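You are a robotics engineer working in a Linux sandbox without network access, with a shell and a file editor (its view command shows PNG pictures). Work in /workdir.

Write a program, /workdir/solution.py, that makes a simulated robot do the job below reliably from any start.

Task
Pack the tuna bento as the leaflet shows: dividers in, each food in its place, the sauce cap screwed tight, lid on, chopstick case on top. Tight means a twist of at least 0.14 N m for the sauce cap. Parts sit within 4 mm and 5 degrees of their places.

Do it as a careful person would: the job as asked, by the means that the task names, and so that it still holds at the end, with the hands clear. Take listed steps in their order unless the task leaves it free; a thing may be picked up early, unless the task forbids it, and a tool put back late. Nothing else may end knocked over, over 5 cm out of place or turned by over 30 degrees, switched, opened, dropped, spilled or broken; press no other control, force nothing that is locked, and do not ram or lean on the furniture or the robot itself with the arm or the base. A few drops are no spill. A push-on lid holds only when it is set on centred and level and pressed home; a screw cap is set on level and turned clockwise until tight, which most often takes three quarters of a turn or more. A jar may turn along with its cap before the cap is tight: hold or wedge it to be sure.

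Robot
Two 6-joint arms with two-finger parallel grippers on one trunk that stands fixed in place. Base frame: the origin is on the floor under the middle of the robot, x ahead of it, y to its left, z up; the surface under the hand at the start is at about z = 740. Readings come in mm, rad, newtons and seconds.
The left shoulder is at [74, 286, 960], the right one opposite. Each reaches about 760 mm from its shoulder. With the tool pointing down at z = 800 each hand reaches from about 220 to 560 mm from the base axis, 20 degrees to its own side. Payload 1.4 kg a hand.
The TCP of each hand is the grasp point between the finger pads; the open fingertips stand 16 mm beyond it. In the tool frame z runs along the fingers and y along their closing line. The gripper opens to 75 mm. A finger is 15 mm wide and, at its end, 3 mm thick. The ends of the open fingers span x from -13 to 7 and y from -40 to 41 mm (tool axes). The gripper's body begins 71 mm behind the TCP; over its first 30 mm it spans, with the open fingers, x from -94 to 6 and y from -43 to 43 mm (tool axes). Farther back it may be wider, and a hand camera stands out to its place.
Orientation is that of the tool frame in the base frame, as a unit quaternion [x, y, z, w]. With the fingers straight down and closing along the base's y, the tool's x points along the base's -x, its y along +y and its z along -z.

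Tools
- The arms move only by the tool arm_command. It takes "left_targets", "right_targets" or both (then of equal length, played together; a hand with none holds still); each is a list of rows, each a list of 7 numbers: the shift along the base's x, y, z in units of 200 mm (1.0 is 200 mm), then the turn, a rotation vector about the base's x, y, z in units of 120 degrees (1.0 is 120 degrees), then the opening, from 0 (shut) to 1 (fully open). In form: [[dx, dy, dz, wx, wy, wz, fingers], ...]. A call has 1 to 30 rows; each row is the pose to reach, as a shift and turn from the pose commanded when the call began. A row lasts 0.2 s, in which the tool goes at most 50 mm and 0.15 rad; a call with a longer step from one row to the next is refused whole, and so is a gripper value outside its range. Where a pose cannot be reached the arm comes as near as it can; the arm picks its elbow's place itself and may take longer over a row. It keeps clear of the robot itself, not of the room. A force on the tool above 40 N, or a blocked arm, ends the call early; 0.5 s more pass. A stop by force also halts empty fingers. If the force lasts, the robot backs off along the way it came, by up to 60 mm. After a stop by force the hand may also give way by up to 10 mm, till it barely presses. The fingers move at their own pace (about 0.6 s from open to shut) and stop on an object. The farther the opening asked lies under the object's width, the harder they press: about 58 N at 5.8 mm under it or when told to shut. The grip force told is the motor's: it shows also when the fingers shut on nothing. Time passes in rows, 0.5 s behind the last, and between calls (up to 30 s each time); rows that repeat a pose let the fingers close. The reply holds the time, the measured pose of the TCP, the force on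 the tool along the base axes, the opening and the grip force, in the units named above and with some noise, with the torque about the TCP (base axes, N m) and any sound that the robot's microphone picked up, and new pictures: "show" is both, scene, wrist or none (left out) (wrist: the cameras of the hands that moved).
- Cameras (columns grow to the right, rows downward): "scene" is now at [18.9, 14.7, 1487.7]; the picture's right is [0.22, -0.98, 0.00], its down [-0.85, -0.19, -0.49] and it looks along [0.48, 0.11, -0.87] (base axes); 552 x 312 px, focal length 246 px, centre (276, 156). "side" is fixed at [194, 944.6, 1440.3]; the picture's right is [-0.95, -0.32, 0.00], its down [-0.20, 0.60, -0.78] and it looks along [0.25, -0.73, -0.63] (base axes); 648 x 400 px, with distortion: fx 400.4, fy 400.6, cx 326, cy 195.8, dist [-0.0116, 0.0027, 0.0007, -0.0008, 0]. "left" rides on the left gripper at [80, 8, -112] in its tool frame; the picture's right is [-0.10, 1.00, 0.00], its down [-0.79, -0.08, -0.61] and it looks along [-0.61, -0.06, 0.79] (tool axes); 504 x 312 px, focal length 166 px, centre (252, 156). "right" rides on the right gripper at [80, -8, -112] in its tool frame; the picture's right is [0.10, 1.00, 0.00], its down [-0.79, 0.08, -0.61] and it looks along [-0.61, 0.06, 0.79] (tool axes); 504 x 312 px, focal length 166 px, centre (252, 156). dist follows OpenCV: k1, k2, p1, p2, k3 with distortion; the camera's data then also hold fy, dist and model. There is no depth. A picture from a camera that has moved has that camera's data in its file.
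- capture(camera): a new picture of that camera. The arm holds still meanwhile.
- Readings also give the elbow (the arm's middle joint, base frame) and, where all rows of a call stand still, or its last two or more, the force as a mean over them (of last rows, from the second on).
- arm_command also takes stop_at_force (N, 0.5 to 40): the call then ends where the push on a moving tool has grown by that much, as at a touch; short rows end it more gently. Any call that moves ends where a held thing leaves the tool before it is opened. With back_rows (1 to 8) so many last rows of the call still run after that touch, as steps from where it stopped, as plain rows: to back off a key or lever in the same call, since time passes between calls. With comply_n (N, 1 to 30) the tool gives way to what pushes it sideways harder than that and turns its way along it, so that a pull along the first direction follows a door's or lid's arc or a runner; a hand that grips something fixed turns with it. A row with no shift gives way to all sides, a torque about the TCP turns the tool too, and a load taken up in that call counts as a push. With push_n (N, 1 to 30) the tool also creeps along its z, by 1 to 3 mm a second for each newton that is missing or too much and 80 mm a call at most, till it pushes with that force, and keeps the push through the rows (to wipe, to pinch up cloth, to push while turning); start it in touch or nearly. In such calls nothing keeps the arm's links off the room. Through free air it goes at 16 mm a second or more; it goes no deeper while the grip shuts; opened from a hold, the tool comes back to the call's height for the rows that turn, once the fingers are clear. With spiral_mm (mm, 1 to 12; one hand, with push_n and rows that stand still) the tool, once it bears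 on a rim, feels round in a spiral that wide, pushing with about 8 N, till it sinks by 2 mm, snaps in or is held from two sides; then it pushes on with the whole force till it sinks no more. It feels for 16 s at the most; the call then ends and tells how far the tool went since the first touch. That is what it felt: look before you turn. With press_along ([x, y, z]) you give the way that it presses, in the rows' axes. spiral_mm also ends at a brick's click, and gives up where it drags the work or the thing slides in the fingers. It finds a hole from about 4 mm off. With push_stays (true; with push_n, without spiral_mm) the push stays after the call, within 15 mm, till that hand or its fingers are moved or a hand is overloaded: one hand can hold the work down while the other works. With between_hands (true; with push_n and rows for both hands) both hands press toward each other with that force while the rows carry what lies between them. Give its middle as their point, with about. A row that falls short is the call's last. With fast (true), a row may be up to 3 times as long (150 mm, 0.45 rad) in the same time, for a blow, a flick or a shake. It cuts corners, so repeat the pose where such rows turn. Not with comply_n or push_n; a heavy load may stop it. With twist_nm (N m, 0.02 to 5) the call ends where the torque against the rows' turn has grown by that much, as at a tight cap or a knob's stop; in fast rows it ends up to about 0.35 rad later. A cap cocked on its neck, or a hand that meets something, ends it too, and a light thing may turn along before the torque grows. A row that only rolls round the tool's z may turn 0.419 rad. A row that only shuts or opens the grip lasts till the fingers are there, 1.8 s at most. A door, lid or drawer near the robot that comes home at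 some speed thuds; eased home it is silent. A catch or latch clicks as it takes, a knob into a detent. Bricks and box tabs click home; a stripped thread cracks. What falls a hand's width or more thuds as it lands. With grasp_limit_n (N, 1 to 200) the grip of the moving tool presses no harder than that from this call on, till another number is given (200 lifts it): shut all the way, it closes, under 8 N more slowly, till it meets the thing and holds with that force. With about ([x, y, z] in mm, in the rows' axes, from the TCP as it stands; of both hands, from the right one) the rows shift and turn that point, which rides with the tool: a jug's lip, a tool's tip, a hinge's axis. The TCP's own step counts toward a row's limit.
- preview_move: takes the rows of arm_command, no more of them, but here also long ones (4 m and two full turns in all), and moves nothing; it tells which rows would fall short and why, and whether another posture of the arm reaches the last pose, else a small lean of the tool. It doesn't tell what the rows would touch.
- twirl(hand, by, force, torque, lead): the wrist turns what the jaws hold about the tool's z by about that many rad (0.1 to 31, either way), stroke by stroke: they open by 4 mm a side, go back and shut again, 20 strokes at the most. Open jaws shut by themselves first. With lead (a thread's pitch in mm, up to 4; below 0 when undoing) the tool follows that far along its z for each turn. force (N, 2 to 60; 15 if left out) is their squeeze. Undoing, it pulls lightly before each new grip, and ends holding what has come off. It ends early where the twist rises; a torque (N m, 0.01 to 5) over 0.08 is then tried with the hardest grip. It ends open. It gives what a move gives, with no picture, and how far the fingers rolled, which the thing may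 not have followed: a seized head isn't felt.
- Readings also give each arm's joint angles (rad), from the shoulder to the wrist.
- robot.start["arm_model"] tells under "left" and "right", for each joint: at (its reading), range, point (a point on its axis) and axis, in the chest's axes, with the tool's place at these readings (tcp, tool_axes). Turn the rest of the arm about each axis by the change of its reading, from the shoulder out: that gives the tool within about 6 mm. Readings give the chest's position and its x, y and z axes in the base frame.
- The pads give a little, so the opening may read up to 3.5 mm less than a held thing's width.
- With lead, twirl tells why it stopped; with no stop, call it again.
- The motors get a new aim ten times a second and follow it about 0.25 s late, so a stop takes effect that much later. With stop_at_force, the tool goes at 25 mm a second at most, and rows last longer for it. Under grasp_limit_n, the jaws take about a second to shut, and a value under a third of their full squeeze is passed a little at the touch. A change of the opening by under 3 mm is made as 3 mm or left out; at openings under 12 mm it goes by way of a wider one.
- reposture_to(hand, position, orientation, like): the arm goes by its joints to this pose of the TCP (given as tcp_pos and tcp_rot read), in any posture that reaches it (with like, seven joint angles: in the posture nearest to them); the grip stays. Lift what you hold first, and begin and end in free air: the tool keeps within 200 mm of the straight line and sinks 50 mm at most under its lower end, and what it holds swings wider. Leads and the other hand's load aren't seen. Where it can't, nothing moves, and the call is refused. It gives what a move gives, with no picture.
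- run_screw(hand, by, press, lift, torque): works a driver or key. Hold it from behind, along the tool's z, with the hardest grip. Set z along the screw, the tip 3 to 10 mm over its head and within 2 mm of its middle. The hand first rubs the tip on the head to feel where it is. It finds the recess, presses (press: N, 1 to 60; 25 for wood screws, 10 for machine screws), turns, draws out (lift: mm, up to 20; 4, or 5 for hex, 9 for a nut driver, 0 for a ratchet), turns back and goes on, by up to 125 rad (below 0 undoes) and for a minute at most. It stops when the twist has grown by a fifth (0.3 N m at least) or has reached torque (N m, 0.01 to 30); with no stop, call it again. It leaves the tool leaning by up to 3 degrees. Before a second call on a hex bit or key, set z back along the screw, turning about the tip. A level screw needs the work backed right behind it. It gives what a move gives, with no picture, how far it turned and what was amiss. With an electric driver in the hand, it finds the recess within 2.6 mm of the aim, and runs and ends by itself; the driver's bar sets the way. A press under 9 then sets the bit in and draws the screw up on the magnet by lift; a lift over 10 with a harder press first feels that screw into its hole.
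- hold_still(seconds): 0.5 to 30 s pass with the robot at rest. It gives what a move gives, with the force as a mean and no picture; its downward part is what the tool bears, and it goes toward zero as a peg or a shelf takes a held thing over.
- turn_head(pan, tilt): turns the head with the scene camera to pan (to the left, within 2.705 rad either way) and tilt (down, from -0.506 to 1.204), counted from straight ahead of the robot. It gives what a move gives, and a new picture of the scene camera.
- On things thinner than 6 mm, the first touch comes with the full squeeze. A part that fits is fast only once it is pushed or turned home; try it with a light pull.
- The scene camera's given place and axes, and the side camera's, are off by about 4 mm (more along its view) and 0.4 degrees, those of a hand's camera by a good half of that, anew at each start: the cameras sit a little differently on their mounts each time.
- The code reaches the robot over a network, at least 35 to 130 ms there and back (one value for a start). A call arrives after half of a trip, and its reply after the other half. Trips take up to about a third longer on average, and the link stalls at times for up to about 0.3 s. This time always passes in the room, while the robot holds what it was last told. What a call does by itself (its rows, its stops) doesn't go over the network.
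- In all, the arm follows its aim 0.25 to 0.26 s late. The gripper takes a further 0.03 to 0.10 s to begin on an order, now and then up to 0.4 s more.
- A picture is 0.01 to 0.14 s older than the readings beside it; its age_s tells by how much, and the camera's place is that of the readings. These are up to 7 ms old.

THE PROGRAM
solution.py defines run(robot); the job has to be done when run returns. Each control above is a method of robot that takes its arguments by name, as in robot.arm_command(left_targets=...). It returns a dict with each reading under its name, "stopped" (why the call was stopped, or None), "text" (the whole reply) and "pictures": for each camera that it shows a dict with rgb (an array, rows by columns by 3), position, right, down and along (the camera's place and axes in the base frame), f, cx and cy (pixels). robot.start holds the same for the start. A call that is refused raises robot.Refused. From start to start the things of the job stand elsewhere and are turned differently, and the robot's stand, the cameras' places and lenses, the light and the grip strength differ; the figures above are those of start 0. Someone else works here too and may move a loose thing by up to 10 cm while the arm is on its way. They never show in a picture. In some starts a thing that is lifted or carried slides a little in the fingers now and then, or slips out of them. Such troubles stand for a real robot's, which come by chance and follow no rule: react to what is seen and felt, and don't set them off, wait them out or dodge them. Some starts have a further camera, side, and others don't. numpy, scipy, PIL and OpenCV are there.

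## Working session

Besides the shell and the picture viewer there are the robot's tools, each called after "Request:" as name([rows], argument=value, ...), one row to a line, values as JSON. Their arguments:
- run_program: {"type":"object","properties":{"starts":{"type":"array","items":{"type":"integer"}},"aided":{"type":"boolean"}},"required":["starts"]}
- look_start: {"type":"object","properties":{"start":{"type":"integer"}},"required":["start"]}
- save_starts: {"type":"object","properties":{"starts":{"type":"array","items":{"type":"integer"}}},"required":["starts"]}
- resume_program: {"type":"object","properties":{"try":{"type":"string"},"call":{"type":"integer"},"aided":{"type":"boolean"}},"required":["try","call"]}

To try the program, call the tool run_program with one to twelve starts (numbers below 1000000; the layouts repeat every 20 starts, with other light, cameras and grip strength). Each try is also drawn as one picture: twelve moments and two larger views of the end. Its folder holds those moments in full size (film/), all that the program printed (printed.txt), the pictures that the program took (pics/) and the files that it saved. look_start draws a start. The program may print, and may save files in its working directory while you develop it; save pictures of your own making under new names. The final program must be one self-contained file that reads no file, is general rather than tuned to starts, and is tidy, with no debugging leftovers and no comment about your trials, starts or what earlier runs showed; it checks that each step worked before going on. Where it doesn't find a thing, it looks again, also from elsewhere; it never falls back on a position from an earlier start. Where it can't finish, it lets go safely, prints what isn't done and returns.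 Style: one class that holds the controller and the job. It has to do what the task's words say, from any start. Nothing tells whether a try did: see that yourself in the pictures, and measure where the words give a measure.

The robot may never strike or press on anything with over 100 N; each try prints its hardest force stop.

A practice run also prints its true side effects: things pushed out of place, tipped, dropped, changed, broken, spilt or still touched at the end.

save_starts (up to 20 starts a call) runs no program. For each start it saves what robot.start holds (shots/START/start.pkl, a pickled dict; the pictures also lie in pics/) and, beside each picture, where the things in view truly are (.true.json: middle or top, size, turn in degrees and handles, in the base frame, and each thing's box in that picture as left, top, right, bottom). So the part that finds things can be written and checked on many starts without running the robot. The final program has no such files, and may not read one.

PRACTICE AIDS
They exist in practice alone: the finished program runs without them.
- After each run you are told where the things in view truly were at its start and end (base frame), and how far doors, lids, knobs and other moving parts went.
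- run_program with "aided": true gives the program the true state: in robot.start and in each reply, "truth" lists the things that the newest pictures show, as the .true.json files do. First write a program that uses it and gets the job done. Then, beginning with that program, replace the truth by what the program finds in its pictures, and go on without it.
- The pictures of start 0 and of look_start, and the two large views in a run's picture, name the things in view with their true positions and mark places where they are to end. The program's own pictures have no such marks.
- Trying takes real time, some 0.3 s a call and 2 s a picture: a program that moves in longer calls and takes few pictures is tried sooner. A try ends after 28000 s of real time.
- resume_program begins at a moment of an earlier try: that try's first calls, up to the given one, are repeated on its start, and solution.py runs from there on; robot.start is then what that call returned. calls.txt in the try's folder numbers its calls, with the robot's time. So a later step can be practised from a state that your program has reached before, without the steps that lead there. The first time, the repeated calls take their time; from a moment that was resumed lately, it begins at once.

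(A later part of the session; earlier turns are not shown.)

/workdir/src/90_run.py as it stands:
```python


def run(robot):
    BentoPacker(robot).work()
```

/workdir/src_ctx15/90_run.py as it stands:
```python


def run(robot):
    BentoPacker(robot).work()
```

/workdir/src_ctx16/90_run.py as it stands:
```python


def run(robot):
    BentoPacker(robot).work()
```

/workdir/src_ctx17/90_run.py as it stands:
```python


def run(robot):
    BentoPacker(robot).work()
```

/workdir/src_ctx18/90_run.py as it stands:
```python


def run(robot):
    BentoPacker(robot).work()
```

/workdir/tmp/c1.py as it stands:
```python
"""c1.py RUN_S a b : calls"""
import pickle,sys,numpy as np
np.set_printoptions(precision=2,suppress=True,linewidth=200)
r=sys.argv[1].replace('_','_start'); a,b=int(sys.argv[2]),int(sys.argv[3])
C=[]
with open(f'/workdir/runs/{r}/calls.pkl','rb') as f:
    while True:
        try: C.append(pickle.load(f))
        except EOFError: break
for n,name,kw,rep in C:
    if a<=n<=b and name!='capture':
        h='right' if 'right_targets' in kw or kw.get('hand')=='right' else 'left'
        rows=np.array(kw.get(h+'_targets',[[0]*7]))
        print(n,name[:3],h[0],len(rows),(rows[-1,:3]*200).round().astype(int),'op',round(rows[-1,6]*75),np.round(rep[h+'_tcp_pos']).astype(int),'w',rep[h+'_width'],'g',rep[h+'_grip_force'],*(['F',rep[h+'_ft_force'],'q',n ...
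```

```bash
cd /workdir && cat src/30_plan.py | sed -n 1,137p; python tmp/c1.py 052_606 598 606 F | cut -c1-170;  python tmp/c1.py 052_606 744 748 F | cut -c1-170
```

```text
    # ------------------------------------------------------------ keeping clear

    def solids(self, without=(), floor=True, room=True):
        solids = self.fixtures + self.floors * floor if room else []
        for thing in self.known(without):
            if thing.holder not in SIDE and not (thing.holder == 'box' and self.box in without):
                pose, shape = self.where(thing), thing.shape
                corner = 0 if shape.period else shape.half[0]
                solids += [(pose @ shift(*middle), half, corner) for middle, half in [*shape.boxes, *shape.panes]]
        return solids

    def clearance(self, tools, balls, without=(), floor=True):
        return (distances(carry(tools, balls[:, :3]), self.solids(without, floor)) - balls[:, 3]).min(-1)

    def held(self, hand):
        return next((thing for thing in self.things if thing.holder == hand), None)

    def bulk(self, hand, opening):
        """Balls for the hand with what it holds."""
        thing, balls = self.held(hand), hand_points(opening, 8)
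        if thing is None:
            balls = np.r_[balls, hand_points(opening / 3, 12)[:-len(BODY_POINTS)]]
        else:
            load = carry(thing.pose, corner_points(thing.shape))
            balls = np.r_[balls, np.c_[load, np.full(len(load), 12 * (thing is self.box))]]
        return balls

    def rough_joints(self, hand, tools):
        errors = self.arms[hand].errors
        return inverse(hand, tools) - errors[:6] - errors[6:12] * [0, 10, 5, 1, 0, 0]

    def awkwardness(self, hand, tools):
        """How near these poses are to the ends of the arm's reach; infinite beyond them."""
        q = self.rough_joints(hand, tools)
        margin = joint_margin(q)
        return np.where(margin > 0.07, (0.3 - margin).clip(0) * 4 + stretch(q), np.inf)

    def route(self, hand, goal, balls, margin):
        """Joint angles to pass on the way to these, so that the hand keeps clear; None if there are none."""
        arm = self.arms[hand]
        ends = np.array([arm.goal, goal])
        tools = true_tool(hand, ends, 0, arm.errors)
        room = np.minimum(self.clearance(tools, balls), margin)
        inward = unit([60, 300 * SIDE[hand]] - tools[:, :2, 3])
        ways = [ends]
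        for rise, pull in sorted(zip(*grid([0, 20, 45, 75, 110, 160, 220], [0, 40, 100, 170])), key=sum):
            raised = shift(*(pull * inward).T, tools[:, 2, 3].max() + rise - tools[:, 2, 3]) @ tools
            above = np.clip(self.joints_for(hand, raised), JOINT_LOW + 0.05, JOINT_HIGH - 0.05)
            ways.append(np.r_[ends[:1], above, ends[1:]])
        for way in ways:
            path = np.vstack([np.linspace(a, b, int((abs(b - a) * JOINT_LEVER).sum() / 15) + 2)
                              for a, b in zip(way, way[1:])])
            gone = np.r_[0, np.cumsum(norm(np.diff(path, axis=0) * JOINT_LEVER, axis=1))]
            needed = np.minimum(np.minimum(room[0] + 0.15 * gone, room[1] + 0.15 * (gone[-1] - gone)), margin) - 2
            if (self.clearance(true_tool(hand, path, 0, arm.errors), balls) > needed).all():
                return way[1:]
        return None

    def travel(self, hand, goal, opening=None):
        """Takes the arm to these joint angles through free air."""
        arm = self.arms[hand]
        for _ in range(3):
            if arm.command is None:
                self.regain_command(hand)
            width = arm.width if self.held(hand) else max(arm.width, opening or 0)
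            way = self.route(hand, goal, self.bulk(hand, width), arm.margin)
            if way is None:
                return False
            pace, opening = (0.6, None) if self.held(hand) else (1.0, opening)
            if self.follow(hand, self.sweep(hand, way, pace), opening):
                return True
        return False

    def slide(self, hand, tool, speed=60, rest=2, **options):
        """Moves the tool straight to this pose, at about so many mm a second."""
        arm = self.arms[hand]
        if arm.command is None:
            self.regain_command(hand)
        path = self.joints_for(hand, straight(true_tool(hand, arm.goal, arm.slack, arm.errors), tool, speed / 5))
        if joint_margin(path[-1]) < -0.01:
            return None
        return self.follow(hand, np.clip(path, JOINT_LOW, JOINT_HIGH), rest=rest, **options)

    def park(self, hand):
        if abs(self.arms[hand].q - PARKED[hand]).max() > 0.1:
            self.travel(hand, PARKED[hand], 75)

    def use(self, hand):
        """Gets the other arm out of this one's way, unless it is handing a divider over."""
        for other in SIDE:
            if other != hand and not (other == 'right' and self.held(other) in self.dividers):
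                self.park(other)

    # ------------------------------------------------------------ choosing views

    def outlooks(self, hand, points, heights, count=9000):
        """Random poses in reach near these points, and which points each one's camera sees beside the fingers."""
        draw = lambda low, high: self.rng.uniform(low, high, count)
        x, y, _ = points[self.rng.integers(len(points), size=count)].T
        reach = heights[1] - BOARD_Z
        tools = (shift(x + draw(-reach - 60, reach / 2), y + draw(-reach - 60, reach + 60), draw(*heights))
                 @ turn(2, draw(-np.pi, np.pi)) @ turn(0, draw(-0.4, 0.4)) @ turn(1, draw(-0.7, 0.5)) @ FLIP)
        tools = tools[self.awkwardness(hand, tools) < 1]
        return tools, in_sight(hand, tools, points)

    def calibrate(self, hand, count=7):
        """Learns the arm's errors from views of the box's rim in postures that differ much.

        If the views disagree, an early one has misled the filter, and it begins anew.
        """
        self.use(hand)
        arm, visited, misses, start = self.arms[hand], [self.arms[hand].q], 0, self.snapshot()
        for _ in range(4 * count):
            if misses > 1 and len(visited) < 6:
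                self.restore(*start)
                visited, misses, arm.margin = visited[:1], 0, 45
            rim = carry(self.box.pose, corner_points(self.box.shape, 60))
            tools, shows = self.outlooks(hand, rim[rim[:, 2] > self.box.pose[2, 3]], (850, 1000), 14000)
            best = np.argsort(-shows.mean(1), kind='stable')[:150]
            best = best[self.clearance(tools[best], self.bulk(hand, 75)) > arm.margin]
            share = shows[best].mean(1)
            q = self.joints_for(hand, tools[best[share >= min(0.75, 0.9 * share.max(initial=0))]])
            novelty = norm((q[:, None] - np.array(visited)) * [2, 1.5, 1.5, 2, 2, 0.6], axis=2).min(1)
            goal = q[np.argmax(novelty - 0.2 * abs(q - arm.q).max(1))]
            if self.travel(hand, goal, 75):
                view = self.picture(hand)
                misses += 1
                if self.observe(view, self.box):
                    visited, misses = visited + [goal], misses - 1
                    arm.margin = max(15, 45 - 8 * (len(visited) - 1))
                    steep = unit((self.camera(view) - self.dividers[0].pose)[:3, 3])[2] > 0.6
                    if len(visited) > 4 and steep and self.shown(view, self.dividers[0]) > 0.7:
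                        self.observe(view, self.dividers[0])
            if len(visited) > count:
                return
        raise RuntimeError(f'the {hand} hand does not see the box where it is expected')

599 arm l 3 [2 2 3] op 44 [663  80 784] w 43.7 g 0.1 F [-0.1, -1.3, 0.7] q [ 0.51  1.37  0.64  0.68  1.98 -1.91]  
600 arm l 3 [1 0 3] op 44 [663  80 784] w 43.7 g 0.1 F [-1.6, -0.2, -1.0] q [ 0.51  1.37  0.63  0.68  1.98 -1.91]  
601 arm l 3 [1 0 3] op 44 [664  80 784] w 43.7 g 0.0 F [-3.3, 1.0, -0.3] q [ 0.51  1.38  0.62  0.68  1.98 -1.91]  
602 arm l 3 [0 0 2] op 44 [663  80 784] w 43.7 g 0.0 F [-4.7, 2.7, -0.4] q [ 0.51  1.38  0.61  0.69  1.98 -1.91]  
603 arm l 3 [0 0 0] op 44 [663  81 784] w 43.7 g 0.0 F [-4.4, 2.8, 0.1] q [ 0.51  1.38  0.61  0.69  1.98 -1.91]  
604 arm l 3 [0 0 2] op 44 [662  82 783] w 43.7 g 0.1 F [-2.2, 1.6, 0.3] q [ 0.51  1.38  0.62  0.7   1.98 -1.91]  
605 arm l 1 [ -5   2 -13] op 44 [661  82 783] w 43.7 g 0.0 F [3.1, -2.0, 0.5] q [ 0.51  1.36  0.64  0.68  1.98 -1.91]  
745 arm l 30 [  78 -109  -13] op 40 [652  90 822] w 39.1 g 0.0 F [-9.5, 1.4, 1.6] q [0.27 1.25 0.59 0.72 1.49 0.78]  
746 arm l 2 [0 0 0] op 40 [653  90 823] w 39.1 g 0.1 F [-9.2, 1.9, -0.4] q [0.27 1.25 0.59 0.72 1.49 0.79]  
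```

```bash
cd /workdir && cat src/05_arm.py | sed -n 1,106p | grep -v '^$' | sed -n 1,90p; cat tmp/h3.py | head -20
```

```text
# ---------------------------------------------------------------- the arm
SIDE = {'left': 1, 'right': -1}
JOINT_LOW = np.array([-2.0, -1.3, 0.45, -1.47, -1.4, -1.99])
JOINT_HIGH = np.array([2.0, 1.9, 2.9, 1.49, 1.4, 1.99])
JOINT_SINK = np.array([0, 5, 3.5, 0, 0, 0]) / 1e3
FLIP = np.diag([-1.0, 1, -1, 1])
CAMERA_MOUNT = {'left': twist([79.5, 8.0, -111.5, -0.4964, -0.5476, 1.6019]),
                'right': twist([79.5, -7.7, -112.0, -0.5334, -0.4840, 1.4158])}
def links(hand, q):
    """Poses of shoulder, elbow, pitch joint, wrist and tool."""
    q = np.moveaxis(np.asarray(q), -1, 0)
    shoulder = shift(60, 300 * SIDE[hand], 960) @ turn(2, q[0]) @ shift(20)
    elbow = shoulder @ turn(1, q[1]) @ shift(z=264)
    pitch = elbow @ turn(1, q[2] - np.pi / 2) @ shift(245, 0, 60)
    wrist = pitch @ turn(1, q[3] - np.pi / 2) @ shift(z=-74)
    tool = wrist @ turn(0, q[4]) @ turn(2, q[5]) @ FLIP @ shift(44, 0, 166.3)
    return shoulder, elbow, pitch, wrist, tool
def forward(hand, q):
    return links(hand, q)[-1]
def inverse(hand, tool):
    """Joint angles for a tool pose; one that is too far gives an elbow angle below its range."""
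    wrist = shift(-60, -300 * SIDE[hand], -960) @ tool @ shift(-44, 0, -166.3) @ FLIP
    pan = np.arctan2(wrist[..., 1, 3], wrist[..., 0, 3])
    m = turn(2, -pan) @ wrist
    pitch = np.arctan2(m[..., 0, 2], m[..., 2, 2])
    out, up = m[..., 0, 3] - 20 + 74 * np.sin(pitch), m[..., 2, 3] + 74 * np.cos(pitch)
    span, upper, fore = np.hypot(out, up), 264.0, np.hypot(245, 60)
    lift = np.arctan2(out, up) - np.arccos(np.clip((upper**2 + span**2 - fore**2) / (2 * upper * span), -1, 1))
    bend = np.arccos(np.clip((span**2 - upper**2 - fore**2) / (2 * upper * fore), -1, 1)) + np.arctan2(60, 245)
    return np.stack([pan, lift, bend, pitch + np.pi - lift - bend, -np.arcsin(np.clip(m[..., 1, 2], -1, 1)),
                     np.arctan2(m[..., 1, 0], m[..., 1, 1])], -1)
def joint_margin(q):
    return np.minimum(q - JOINT_LOW, JOINT_HIGH - q).min(-1)
def stretch(q):
    """The cost of a nearly straight elbow, which lets the arm shake."""
    return np.interp(q[..., 2], [0.52, 0.6, 0.68, 0.9], [8, 2.2, 0.6, 0])
def gravity_load(hand, q):
    """Torque of the arm's own weight on each joint, N m."""
    shoulder, elbow, pitch, _, tool = links(hand, q)
    base = inv(shoulder)
    elbow, pitch, gripper = base @ elbow, base @ pitch, base @ tool @ shift(-34, 0, -116)
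    at_pitch = 0.0108 * (gripper - pitch)[..., 0, 3]
    at_elbow = at_pitch + 0.02 * (pitch - elbow)[..., 0, 3]
    none = 0 * at_pitch
    return np.stack([none, at_elbow + 0.032 * elbow[..., 0, 3], at_elbow, at_pitch,
                     -0.0108 * gripper[..., 1, 3], none], -1)
def friction_lag(hand, q):
    """How far each joint comes to rest behind its command."""
    return (np.array([6.5, 6, 7.5, 12.5, 13.5, 12.7]) + np.array([0, 2, 1.3, 0, 0, 0]) * abs(gravity_load(hand, q))) / 1e3
# An arm's errors, six numbers each: joint offset, sag per N m, play, wander, camera mount, arm base.
ERROR_MEAN = DEG * np.array([[0] * 6, [0, 0.03, 0, 0.4, 0.05, 0], [0.16, 0.07, 0.04, 0.04, 0.09, 0.08],
                             [0] * 6, [0] * 6, [0] * 6]).ravel()
ERROR_SPREAD = np.r_[DEG * np.array([1.2, 1.8, 1.8, 2.8, 2.2, 2.5, 0, 0.08, 0.15, 0.3, 0.4, 0]),
                     DEG * np.array([0.05] * 6 + [0.1, 0.12, 0.14, 0.2, 0.2, 0.2]),
                     [1.6, 1.3, 2.0], [0.25 * DEG] * 3, [2.5, 2.5, 2.0], [0.35 * DEG] * 3]
WANDER = slice(18, 24)
def true_tool(hand, q, slack, errors):
    """The tool's pose at these readings; slack tells at which end of its play each joint stands."""
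    offset, sag, play, wander, _, base = np.moveaxis(errors.reshape(errors.shape[:-1] + (6, 6)), -2, 0)
    load = gravity_load(hand, q)
    droop = sag * load + np.array([0, 0, 0, 0.08, 0.08, 0]) * DEG * np.tanh(load / 0.08)
    foot = shift(60, 300 * SIDE[hand], 900)
    return foot @ twist(base) @ inv(foot) @ forward(hand, q + offset + droop - play * slack + wander)
def true_mount(hand, errors):
    return CAMERA_MOUNT[hand] @ twist(errors[..., 24:30])
def finger_points(opening, step, hull=True):
    """Points on the edges of both fingers, in the tool's frame.  They look hollowed, but touch like their hull."""
    height = np.r_[np.arange(0, 48, step), 48, 60, 73, 87]
    front = np.interp(height, *([0, 87], [-8, -78]) if hull else ([0, 8, 16, 29, 43, 87], [-8, -11, -14, -22, -35, -78]))
    thick = np.interp(height, *([0, 87], [3, 20]) if hull else ([0, 12, 43, 87], [3, 3.7, 10, 21]))
    rear, half = np.interp(height, [0, 8, 16], [4, 6, 7]), opening / 2 + 0 * height
    lines = [(front, half), (front, half + (thick if hull else 3)), ((front + rear) / 2, half + thick),
             (rear, half + thick), (rear, half)]
    one = np.vstack([np.c_[x, y, 16 - height] for x, y in lines])
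    return np.stack([one, one * [1, -1, 1]])
BODY_POINTS = np.vstack([np.c_[tuple(grid(np.linspace(-94, 6, 6), np.linspace(-46, 46, 5), [-71, -101]))],
                         np.c_[tuple(grid([-84, -44, -4], [-40, 0, 40], [-140, -180, -220]))],
                         np.c_[tuple(grid([30, 55, 75], [-22, 0, 22], [-104, -150]))],
                         [(x, y, z) for x, z in ((92, -105), (104, -120), (104, -150)) for y in (-22, 0, 22)]])
import sys,pickle,os; sys.path.insert(0,'/workdir'); os.chdir('/workdir/tmp/mock')
from solution import *
s=BentoPacker(SimpleNamespace(start=pickle.load(open('/workdir/shots/0/start.pkl','rb')))); Dev.load(s,'/workdir/runs/051_start484/omelette.state')
th=[t for t in s.things if t.kind=='rice ball'][0]
B=s.where(s.box); print('box',B[:3,3],yaw_of(B)/DEG)
for xyz in ((487,252,790),(492,249,788.4),(491.4,249,792.8),(494,252,790)):
    th.pose=shift(*xyz)@turn(2,89*DEG); th.ambiguous=True; print((inv(B)@th.pose)[:3,3])
    for rough in (False,True): print(rough,[(round(g.cost,1),round(g.width),round(g.opening)) for g in islice(s.grips('left',th,rough),5)])
    for rough in (False,True):
        w=s.plan('left',th,s.stands(th,np.eye(3)[2]),rough,22); print(None if w is None else (round(w.cost,1),round(w.grip.cost,1),w.grip.width,w.goal[:2,3].round()))
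```

```bash
cd /workdir && ls && cat build.sh && wc -l src/* && ls runs | tail -5
```

```text
__pycache__
build.sh
ctl.py
dev.py
exp
geo.py
harness.py
kin.py
lg.sh
lib.py
mk.sh
mock.py
mont.py
pics
runs
sb.sh
shots
solution.py
src
src_ctx10
src_ctx11
src_ctx12
src_ctx13
src_ctx14
src_ctx15
src_ctx16
src_ctx17
src_ctx18
src_ctx4
src_ctx5
src_ctx6
src_ctx7
src_ctx8
src_ctx9
start0
summ.py
tmp
up.py
#!/bin/bash
# ./build.sh            -> final solution.py ; ./build.sh exp/NAME.py -> solution.py with dev harness
cd /workdir; cat src/[0-8]*.py > lib.py
if [ -z "$1" ]; then cat lib.py src/90_run.py > solution.py
elif [ "$1" != lib ]; then (echo "import os; os.environ['OMP_NUM_THREADS']=os.environ['OPENBLAS_NUM_THREADS']='1'"; cat lib.py harness.py "$1") > solution.py; fi
    75 src/00_head.py
   106 src/05_arm.py
   161 src/10_shapes.py
   303 src/15_vision.py
    55 src/16_room.py
   106 src/17_match.py
    96 src/18_grips.py
   177 src/20_class.py
   175 src/25_track.py
   296 src/27_find.py
   137 src/30_plan.py
   409 src/35_hands.py
   636 src/40_job.py
     4 src/90_run.py
  2736 total
055_start206
055_start209
055_start210
055_start213
056_start211
```

```bash
cd /workdir && cat src/35_hands.py
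```

```text
    def set_room(self, rack):
        """The board, the table, the leaflet and the wall, by the pose of the long divider's place in the rack."""
        rack = shift(*rack[:2, 3], BOARD_Z + 17) @ turn(2, yaw_of(rack))
        self.board = rack @ shift(57.6, 0, -22)
        self.floors = [(self.board, BOARD_HALF, 0), (shift(0, 0, TABLE_Z - 50), np.array([2e3, 2e3, 50]), 0)]
        self.fixtures = [(rack @ shift(x, y, -12), np.array([8.0, 7, 5]), 0)
                         for x, span in ((0, 70), (-38, 49), (-76, 49)) for y in (-span, span)]
        self.leaflet = (rack @ shift(278, 50, -27) @ turn(1, 28 * DEG) @ shift(10, 0, 165), np.array([10.0, 285, 140]), 0)
        self.fixtures += [self.leaflet, (rack @ shift(0, -800, 0), np.array([900.0, 100, 900]), 0),
                          (shift(0, 0, 700), np.array([165.0, 480, 195]), 0)]
        self.fixtures += [(shift(x, y, 900), np.array([radius, radius, height]), radius)
                          for x, y, radius, height in ((60, 300, 75.0, 140), (60, -300, 75.0, 140), (0, 0, 60.0, 700))]

    # ------------------------------------------------------------ choosing grips and spots

    def crowding(self, tools, widths, thing):
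        """How hard it is for the open hand to get to these poses round the thing, and the best openings for it."""
        slack, balls = np.array([[1.5], [4], [7], [10]]), hand_points(0)
        openings = np.minimum(widths + 2 * slack + np.zeros(len(tools)), 75)
        ways = backed(tools, np.array([0, 8, 20, 36])[:, None, None])
        gaps = (distances(carry(ways, opened(balls, openings)), self.solids([thing])) - balls[:, 3]).min(0)
        costs = 0.3 * (5 - gaps.min(-1)).clip(0) + 0.4 * (2.5 - gaps.min(-1)).clip(0) + 0.12 * (15 - gaps[..., -len(BODY_POINTS):].min(-1)).clip(0)
        costs = np.where(np.minimum.accumulate(gaps.min(-1)) > 0.5, costs + 0.08 * (10 - slack), np.inf)[1:]
        return costs.min(0), openings[1 + costs.argmin(0), np.arange(len(tools))]

    def rough_draws(self, hand, thing, anchors, figures):
        """Seeks grips that come at the thing askew, for where it lies at the end of the arm's reach."""
        low = np.array([-0.85, -0.42, -0.55, -1, 0] if thing.shape.small else [-0.7, 0, -0.26, 0, 0])
        high = np.array([1.25, 0.42, 0.55, 1, 1] if thing.shape.small else [0.9, 0, 0.26, 0, 0])
        rows, draws = self.rng.integers(len(anchors), size=4000), self.rng.uniform(low, high, (4000, 5))
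        pose, balls, solids = self.where(thing), hand_points(0, 30), self.solids([thing])
        for step in (0.15, 0.1, 0.06, 0.04, 0.025, 0.015, 0.01):
            poses, _, costs = grip_poses(anchors[rows], figures[rows], draws)
            tools = pose @ poses
            q = self.rough_joints(hand, tools)
            short = norm((forward(hand, inverse(hand, tools)) - tools)[:, :3, 3], axis=1)
            points = carry(tools, opened(balls, figures[rows, 0] + 14))
            gap, margin = (distances(points, solids) - balls[:, 3]).min(1), joint_margin(q)
            costs += 0.5 * short + stretch(q) + 4 * (0.3 - margin).clip(0) + 50 * (0.12 - margin).clip(0)
            costs += 0.4 * (5 - gap).clip(0) + (2.5 - gap).clip(0)
            best = np.argsort(costs)[:100]
            rows, draws = np.tile(rows[best], 15), np.tile(draws[best], (15, 1))
            draws[100:] = (draws[100:] + step * (high - low) * self.rng.standard_normal((1400, 5))).clip(low, high)
        return rows[:300], draws[:300]

    def grips(self, hand, thing, rough):
        """The grips that this hand can take on the thing, about in the order of their cost."""
        if thing.holder in SIDE:
            if thing.holder == hand:
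                yield SimpleNamespace(held=inv(thing.pose), width=self.arms[hand].width, least=0, cost=0)
            return
        pose = self.where(thing)
        anchors, figures = handles(thing.kind, pose)
        rows, pitch = grid(np.arange(len(anchors)), PITCHES)
        draws = np.c_[pitch, np.zeros((len(rows), 4))]
        if rough:
            rows, draws = map(np.concatenate, zip((rows, draws), self.rough_draws(hand, thing, anchors, figures)))
        poses, held, least = grip_poses(anchors[rows], figures[rows], draws)
        least += self.awkwardness(hand, pose @ poses) + 2.5 * thing.ambiguous * (figures[rows, 0] > 40)
        least[np.isinf(self.awkwardness(hand, backed(pose @ poses, HOVER)))] = np.inf
        for failed in thing.shunned:
            least += 1.5 * (norm(untwist(inv(failed) @ pose @ poses) / [20, 20, 20, 0.5, 0.5, 0.5], axis=1) < 1)
        order = np.argsort(least)[:np.isfinite(least).sum()]
        for first in range(0, len(order), 50):
            some = order[first:first + 50]
            costs, openings = self.crowding(pose @ poses[some], figures[rows[some], 0] + 14 * abs(draws[some, 1]), thing)
            for k, cost, opening in zip(some, costs, openings):
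                if np.isfinite(cost):
                    yield SimpleNamespace(pose=poses[k], held=held[k], width=figures[rows[k], 0], opening=opening,
                                          least=least[k], cost=least[k] + cost)

    def plan(self, hand, thing, goals, rough=False, bound=np.inf):
        """The cheapest way to take the thing and set it down at one of the poses that goals(grip) offers."""
        best, worst = None, 50 if thing.holder == hand and not thing.shape.small else np.inf
        for grip in islice(self.grips(hand, thing, rough), 600):
            if grip.least >= bound:
                break
            poses, costs = goals(grip)
            tools = poses @ grip.held
            costs = costs + grip.cost + self.awkwardness(hand, tools)
            some = np.argsort(costs)[:min(8, (costs < bound).sum())]
            if len(some):
                costs = (costs[some] + self.crowding(tools[some], grip.width, thing)[0].clip(0, worst)
                         + 0.3 * self.awkwardness(hand, shift(z=HOVER) @ tools[some]))
                if costs.min() < bound:
                    bound = costs.min()
                    best = SimpleNamespace(hand=hand, grip=grip, goal=poses[some[costs.argmin()]], cost=bound)
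        return best

    def seats(self, thing):
        """The goals that put the thing in its place in the box.  The cap also has to be turned there."""
        poses = self.where(self.box) @ thing.place @ turn(2, np.arange(0, 2 * np.pi, thing.shape.period or np.pi / 12))
        free, rate = (0.11, 35) if thing.kind in CAPPED else (0.3 if thing.shape.period else 0.15, 8)

        def goals(grip):
            cramped = thing is self.cap and max(14 - (self.awkwardness('left', poses @ grip.held) < 1).sum(), 0)
            return poses, rate * max(tilt_of(grip.held @ FLIP) - free, 0) + 0.45 * cramped

        return goals

    def stands(self, thing, up):
        """The goals that stand a small thing on the board for the left hand, with this axis of it upward.
        Chance has a say once such a move has been of no use."""
        spots = carry(self.board, np.c_[tuple(grid(np.arange(-138, 139, 12), np.arange(-410, 411, 12), [5]))])
        room = distances(spots + [0, 0, 6], self.solids([thing], floor=False))
        costs = (norm(spots[:, :2] - [60, 300], axis=1) - 400).clip(0) / 60 + (48 - room).clip(0) / 8
        costs += (55 - distances(spots, [(self.where(self.box), self.box.shape.half + 20, 0)])).clip(0) / 10
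        costs = np.where(room > 32, costs, np.inf)
        if thing.holder != 'left':
            costs += (norm(spots[:, :2] - [60, -300], axis=1) - 440).clip(0) / 80
        chosen = []
        while len(chosen) < 14 and np.isfinite(costs.min()):
            chosen.append(np.r_[spots[costs.argmin()], costs.min()])
            costs[norm(spots - chosen[-1][:3], axis=1) < 35] = np.inf
        x, y, z, costs = np.reshape(chosen, (-1, 4)).T[..., None]
        heading, incline, pitch = grid(np.arange(18) * np.pi / 9, [0, -0.3, 0.3][:3 if thing.ambiguous else 1], PITCHES)
        tools, corners = turn(2, heading) @ turn(0, incline) @ turn(1, pitch) @ FLIP, corner_points(thing.shape)
        costs = costs + abs(incline) + (thing.tries > 1) * self.rng.uniform(0, 3, (len(costs), len(tools)))

        def goals(grip):
            turns = tools @ inv(grip.held)
            turns[:, :3, 3] = 0
            lean = np.arccos((turns[:, 2, :3] @ up).clip(-1, 1))
            some = lean < np.where(incline, 0.15, 0.42)
            poses = shift(x, y, z - carry(turns[some], corners)[..., 2].min(1)) @ turns[some]
            return poses.reshape(-1, 4, 4), (costs + 6 * lean)[:, some].ravel()

        return goals

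    def flat_poses(self, thing, ys):
        """Poses in which a large thing lies level with the board, about the left arm."""
        x, y, yaw = grid(np.arange(-175, 171, 15), ys, np.arange(12) * np.pi / 12)
        return self.board @ shift(x, y, 5 + thing.shape.half[2]) @ turn(2, yaw)

    def footprint(self, thing, poses):
        x, y, z = thing.shape.half
        return carry(poses, np.c_[tuple(grid(np.linspace(-x, x, 13), np.linspace(-y, y, int(y / 10) + 2), [7 - z]))])

    def sidings(self, thing, taken, gone=()):
        """Poses in which the lid or the case lies safely out of the way, and their costs.  taken holds further
        things with the poses that they are to have; those that are gone don't count where they are now."""
        poses = self.flat_poses(thing, np.arange(-150, 640, 15))
        far = norm(poses[:, :2, 3] - [60, 300], axis=1)
        corners = carry(poses, corner_points(thing.shape, 999))
        local, beyond = carry(inv(self.board), corners), self.beyond_board(corners).max(1)
        on_table = (local[..., 1].min(1) > BOARD_HALF[1] + 8) & (local[..., 1].max(1) < 730)
        on_board = (beyond < -4) | (self.beyond_board(poses[:, :3, 3]) < -45)
        costs = (far - 450).clip(0) / 60 + 0.7 * (on_board & (beyond > 0))
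        poses[on_table, 2, 3] += TABLE_Z - BOARD_Z
        keep = (on_table & (local[..., 0].min(1) > -178) | on_board) & (far < 620)
        solids = self.solids([thing, *gone], floor=False) + [(pose, other.shape.half, 0) for other, pose in taken]
        room = distances(self.footprint(thing, poses[keep]), solids).min(1)
        return poses[keep][room > 12], (costs[keep] + (30 - room).clip(0) / 12)[room > 12]

    def clearing(self, berth, things):
        """What it costs to get these things out of the way of a box at this pose, and where they would go."""
        cost, taken = 0, [(self.box, berth)]
        for k, thing in enumerate(things):
            poses, costs = self.sidings(thing, taken, things[:k])
            if not len(poses):
                return np.inf, taken
            cost, taken = cost + costs.min(), taken + [(thing, poses[costs.argmin()])]
        return cost, taken

    def box_costs(self, poses):
        """How hard it would be for the left hand to fill a box at these poses."""
        u, v, heading = np.array([(u, v, heading) for v in (-43, 43) for u, heading in (
            (-99, 0), (-63, np.pi), (63, 0), (99, np.pi))]).T
        tools = poses[:, None, None] @ shift(u, v) @ turn(2, heading) @ turn(1, np.array([[0], [0.2], [-0.2]])) @ FLIP
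        costs = self.awkwardness('left', tools) + [[0], [0.5], [0.5]]
        across = poses[:, None, None] @ shift([-40, 40], 0, 13) @ turn(2, np.array([[1], [-1]]) * np.pi / 2) @ FLIP
        costs = np.c_[costs.min(1), self.awkwardness('left', across).min(1)].clip(0, 8)
        return 2 * costs.mean(1) + costs.max(1)

    # ------------------------------------------------------------ taking and setting down

    def confirm(self, view, thing):
        """Observes the thing, allowing for a small shift if it isn't where it was."""
        if self.observe(view, thing):
            return True
        before, size = self.cov.copy(), thing.shape.half.max()
        if thing.holder in SIDE:
            self.cov[np.ix_(thing.rows, thing.rows)] += 25 * self.arms[thing.holder].sliding
        else:
            flat = thing.shape.small or self.beyond_board(carry(self.where(thing), corner_points(thing.shape, 60))).max() < 0
            self.loosen(thing, 5, *(0, 0) if flat else (2, 2 / size), 4 / size)
        if self.observe(view, thing):
            return True
        self.cov = before
        return False

    def mistrust(self, thing):
        """Something is amiss at this thing: it is to be looked at anew, and so is what may have got next to it."""
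        for other in self.known():
            near = norm((self.where(other) - self.where(thing))[:3, 3]) < 150
            other.doubtful = other.doubtful or other is thing or near and other.shape.small and other.holder is None

    def obscure(self, thing, hand):
        """A red divider doesn't show against the box's red lining, and the fingers hide too much of a food that they hold."""
        if thing.kind.endswith('divider'):
            return self.in_box(carry(self.where(thing), corner_points(thing.shape, 60))).any()
        return thing.holder == hand and thing.shape.small and thing.kind not in CAPPED

    def look(self, hand, needed=(), others=()):
        """Takes a picture in which the needed things have to be seen; the others are observed if they show."""
        view = self.picture(hand)
        for thing in others:
            if self.obscure(thing, hand):
                continue
            if thing.holder == hand or self.shown(view, thing) > 0.4:
                self.confirm(view, thing)
        for thing in needed:
            if not self.confirm(view, thing):
                thing.doubtful = True
                raise RuntimeError(f'the {thing.kind} is not where it was')
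        return view

    def look_round(self, view, point, without):
        """Checks on the small things near this point."""
        for thing in self.known(without):
            loose = thing.holder not in SIDE and (not thing.seated or thing is self.pot)
            if thing.shape.small and loose and norm(self.where(thing)[:2, 3] - point[:2]) < 85:
                if self.shown(view, thing) > 0.85 and not self.confirm(view, thing) and thing.holder is None:
                    thing.doubtful = True

    def aim(self, hand, target, watch, tolerance=FINE, looks=3):
        """Brings the tool to target(), looking anew at the watched things after each move."""
        self.look(hand, others=watch)
        for _ in range(looks):
            if abs(self.miss(hand, target()) / tolerance).max() < 1.2:
                break
            self.settle(hand, target(), tolerance)
            self.look(hand, others=watch)

    def reach(self, hand, tool, opening=None):
        self.use(hand)
        if not self.travel(hand, self.joints_for(hand, tool), opening):
            raise RuntimeError(f'the {hand} hand finds no free way')

    def approach(self, hand, tool, speed=50):
        if not self.slide(hand, tool, speed):
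            raise RuntimeError(f'the {hand} hand was stopped on its way')

    def withdraw(self, hand, distance=HOVER):
        """Draws the hand up.  At the end of its reach it goes partly along its fingers, or leans outward."""
        tool = self.tool(hand)
        axis = np.cross(unit(tool[:3, 3] - [60, 300 * SIDE[hand], tool[2, 3]]), [0, 0, 1]) @ tool[:3, :3]
        for lean in (0, 0.08, 0.16, 0.25, 0.4):
            for goal in (backed(tool, distance), backed(tool, distance / 2) @ shift(z=-distance / 2)):
                if self.slide(hand, goal @ twist(np.r_[0, 0, 0, lean * axis])):
                    return

    def fingers(self, hand, opening, rows=3, **options):
        arm = self.arms[hand]
        if arm.command is None:
            self.regain_command(hand)
        self.play(hand, [arm.command] * rows, opening, **options)
        return arm.width

    def nip(self, hand, grip):
        """Closes on a tender food and returns its width, or 0.  The fingers may lurch past their force limit,
        so they are never sent far below the width at which they may meet it."""
        arm, opening = self.arms[hand], grip.width - 1.2
        for _ in range(10):
            for rows in (1, 2):
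                self.fingers(hand, opening, rows, grasp_limit_n=1)
                if arm.squeeze > 1:
                    return arm.width
            opening = min(opening, arm.width - 1.2)
            self.fingers(hand, min(opening + 9.2, grip.opening))
        return 0

    def grasp(self, hand, thing, grip):
        """Closes on the thing; its pose is from now on kept in the tool's frame."""
        arm, askew = self.arms[hand], abs(untwist(inv(grip.pose) @ grip.held)[3:])
        width = (self.nip(hand, grip) if thing.kind in TENDER
                 else self.fingers(hand, 0, grasp_limit_n=SQUEEZE.get(thing.kind, SOFT_SQUEEZE)))
        give = 5 if thing.kind in SQUEEZE else 9
        if not max(grip.width - give, 0.8) < width < grip.width + 3.5 + 25 * askew.sum():
            self.fingers(hand, grip.opening)
            self.mistrust(thing)
            raise RuntimeError(f'the fingers did not close on the {thing.kind} as they should')
        slip = untwist(inv(self.tool(hand)) @ self.where(thing) @ grip.pose) * [1, 0, 1, 0, 1, 0]
        pose = twist(slip) @ inv(grip.held)
        lever = np.eye(6)
        lever[:3, 3:] = np.cross(pose[:3, 3], np.eye(3))
        lever = np.kron(np.eye(2), pose[:3, :3].T) @ lever
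        size = max(thing.shape.half.max(), 25)
        wobble = np.array([0.5 / size + 0.005, 1.2 / size, 0.3 / size]) + 0.7 * askew
        cov, arm.sliding = (lever @ np.diag(np.square(spreads)) @ lever.T
                            for spreads in ([0.8, 0.4, 0.9, *wobble], [0.4, 0.1, 1.0, 0.002, 0.9 / size, 0.002]))
        for each in (cov, arm.sliding) * (not thing.shape.period):
            each[5], each[:, 5] = 0, 0
        self.assume(thing, self.tool(hand) @ pose, cov, hand)
        arm.hold = max(0.55 * grip.width if grip.width > 10 else 0, 0.7)
        if thing.kind == 'rice ball' and askew.sum() >= 0.1:
            thing.ambiguous = True
        if thing.ambiguous and grip.width < 40:
            self.gauge(thing, grip, askew.sum() < 0.1)
        thing.tumbled = thing.doubtful = thing.seated = False
        thing.shunned, thing.misses = [], 0

    def gauge(self, thing, grip, straight_on):
        """A thing that looks the same on its side is then narrower between the pads.  One that is held by its
        corners is wider; it is taken to be rolled a little, so that it gets set down off that edge."""
        arm, roll = self.arms[thing.holder], np.eye(4)
        width = arm.width + 0.25 * arm.squeeze
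        if width > 2 * thing.shape.half[0] + 2:
            roll = turn(1, 0.3)
        elif straight_on:
            thing.ambiguous = False
            roll = turn(1, np.pi / 2 * ((width < NARROW[thing.kind]) != (grip.width < NARROW[thing.kind])))
        axes, cov = np.kron(np.eye(2), roll[:3, :3]), self.cov[np.ix_(thing.rows, thing.rows)]
        self.assume(thing, self.where(thing) @ roll, axes.T @ cov @ axes, thing.holder)
        arm.sliding = axes.T @ arm.sliding @ axes

    def find_end(self, hand, divider):
        """Looks straight down on a divider's end, which tells where it is along its length."""
        eye = (inv(self.where(divider)) @ self.tool(hand) @ CAMERA_MOUNT[hand])[0, 3]
        way = self.where(divider)[:3, 0] * (np.sign(eye) * (divider.shape.half[0] + 8) - eye)
        self.slide(hand, shift(*way) @ self.tool(hand))
        view = self.look(hand, [divider])
        off = lengthwise(view, divider.shape, inv(self.camera(view)) @ self.where(divider))
        if abs(off) > 2:
            divider.pose = divider.pose @ shift(off)
            self.cov[divider.rows[0], divider.rows[0]] += 6

    def take(self, thing, way):
        """Comes down on the thing and closes the fingers on it."""
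        hand, grip = way.hand, way.grip
        at = lambda up: backed(self.where(thing) @ grip.pose, up)
        by_box = thing is not self.box and distances(at(0)[:3, 3], [(self.where(self.box), self.box.shape.half, 0)]) < 59
        watch = [self.box] * bool(by_box) + [thing]
        self.reach(hand, at(HOVER), grip.opening)
        fresh, self.examined = self.examined is thing, None
        view = self.look(hand, [thing] * (not fresh), watch if fresh else watch[:-1])
        self.look_round(view, self.where(thing)[:3, 3], [thing])
        if thing in self.dividers and not fallen(thing.kind, self.where(thing)):
            self.find_end(hand, thing)
        if np.isinf(self.crowding(at(0)[None], grip.width, thing)[0] + self.awkwardness(hand, at(0))):
            raise RuntimeError(f'the {thing.kind} has to be taken another way')
        thing.shunned.append(at(0))
        top = carry(self.where(thing), corner_points(thing.shape))[:, 2].max()
        near = min(top + 7 - (at(0) @ [0, 0, 16, 1])[2], HOVER - 10)
        self.approach(hand, at(near))
        self.aim(hand, lambda: at(near), watch, FINE * max(1, (grip.opening - grip.width) / 9))
        self.approach(hand, at(0), 40)
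        self.aim(hand, lambda: at(0), watch, FINE * 1.3, 1)
        if norm(self.miss(hand, at(0))[:3]) > 6:
            self.mistrust(thing)
            raise RuntimeError(f'the fingers do not get round the {thing.kind}')
        thing.origin = self.where(thing)
        self.grasp(hand, thing, grip)

    def pick(self, thing, way):
        if thing.holder != way.hand:
            self.take(thing, way)
            self.withdraw(way.hand, HOVER + 25 * (thing is self.box))
            self.arms[way.hand].lifted = self.tool(way.hand)
            if not self.obscure(thing, way.hand):
                self.look_at_load(way.hand)

    def look_at_load(self, hand, needed=()):
        """Things may slide in the fingers on the way: sees anew how the held one lies."""
        thing = self.held(hand)
        self.cov[np.ix_(thing.rows, thing.rows)] += self.arms[hand].sliding
        return self.look(hand, needed, [thing])

    def over(self, hand, goal, holder, up):
        """The tool's pose that holds its load this far over a goal, given in the holder's frame."""
        return self.frame(holder) @ shift(z=up) @ goal @ inv(self.held(hand).pose)

    def release(self, hand, goal, holder, sideways):
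        """Lets go of the load, which is taken to come to rest level at about the goal, and draws back."""
        thing, arm = self.held(hand), self.arms[hand]
        cost, opening = self.crowding(self.tool(hand)[None] @ shift(z=-2), arm.width, thing)
        goal, size = self.frame(holder) @ goal, thing.shape.half.max()
        level, height = levelled(thing.shape, goal)
        pose = shift(*self.where(thing)[:2, 3], carry(goal, corner_points(thing.shape))[:, 2].min() + height)
        pose = pose @ turn(2, yaw_of(self.where(thing) @ inv(goal))) @ shift(*-level[:3, 3]) @ level
        self.assume(thing, pose, self.spread(thing, pose, sideways, 0.5, min(0.6 / size, 0.01), sideways / size), holder)
        if holder == 'box':
            self.loosen(self.box, 0.5, 0, 0, 0.004)
        self.fingers(hand, opening[0] if np.isfinite(cost[0]) else arm.width + 7)
        self.withdraw(hand)

    def set_down(self, hand, goal):
        """Sets the load down on the board or the table."""
        thing = self.held(hand)
        self.reach(hand, self.over(hand, goal, None, HOVER + 25 * (thing is self.box)))
        self.take_bearings(self.look_at_load(hand))
        if thing is self.box:
            goal = shift(*0.7 * (goal - self.where(thing))[:2, 3]) @ goal
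        self.approach(hand, self.over(hand, goal, None, 8))
        if thing is not self.box:
            self.settle(hand, self.over(hand, goal, None, 8), FINE * [3, 3, 1.3, 3, 3, 3])
        self.approach(hand, self.over(hand, goal, None, -3 * (thing is self.box)), 25)
        self.leave(hand, goal)

    def leave(self, hand, goal):
        """Lets go of the load on the board or the table, and sees that it stays there."""
        thing = self.held(hand)
        self.release(hand, goal, None, 4)
        if not thing.shape.small:
            pose = self.where(thing)
            self.assume(thing, *self.resting(thing, pose, levelled(thing.shape, pose)[1])[0])
        thing.doubtful = thing.tumbled = not self.confirm(self.picture(hand), thing)
```

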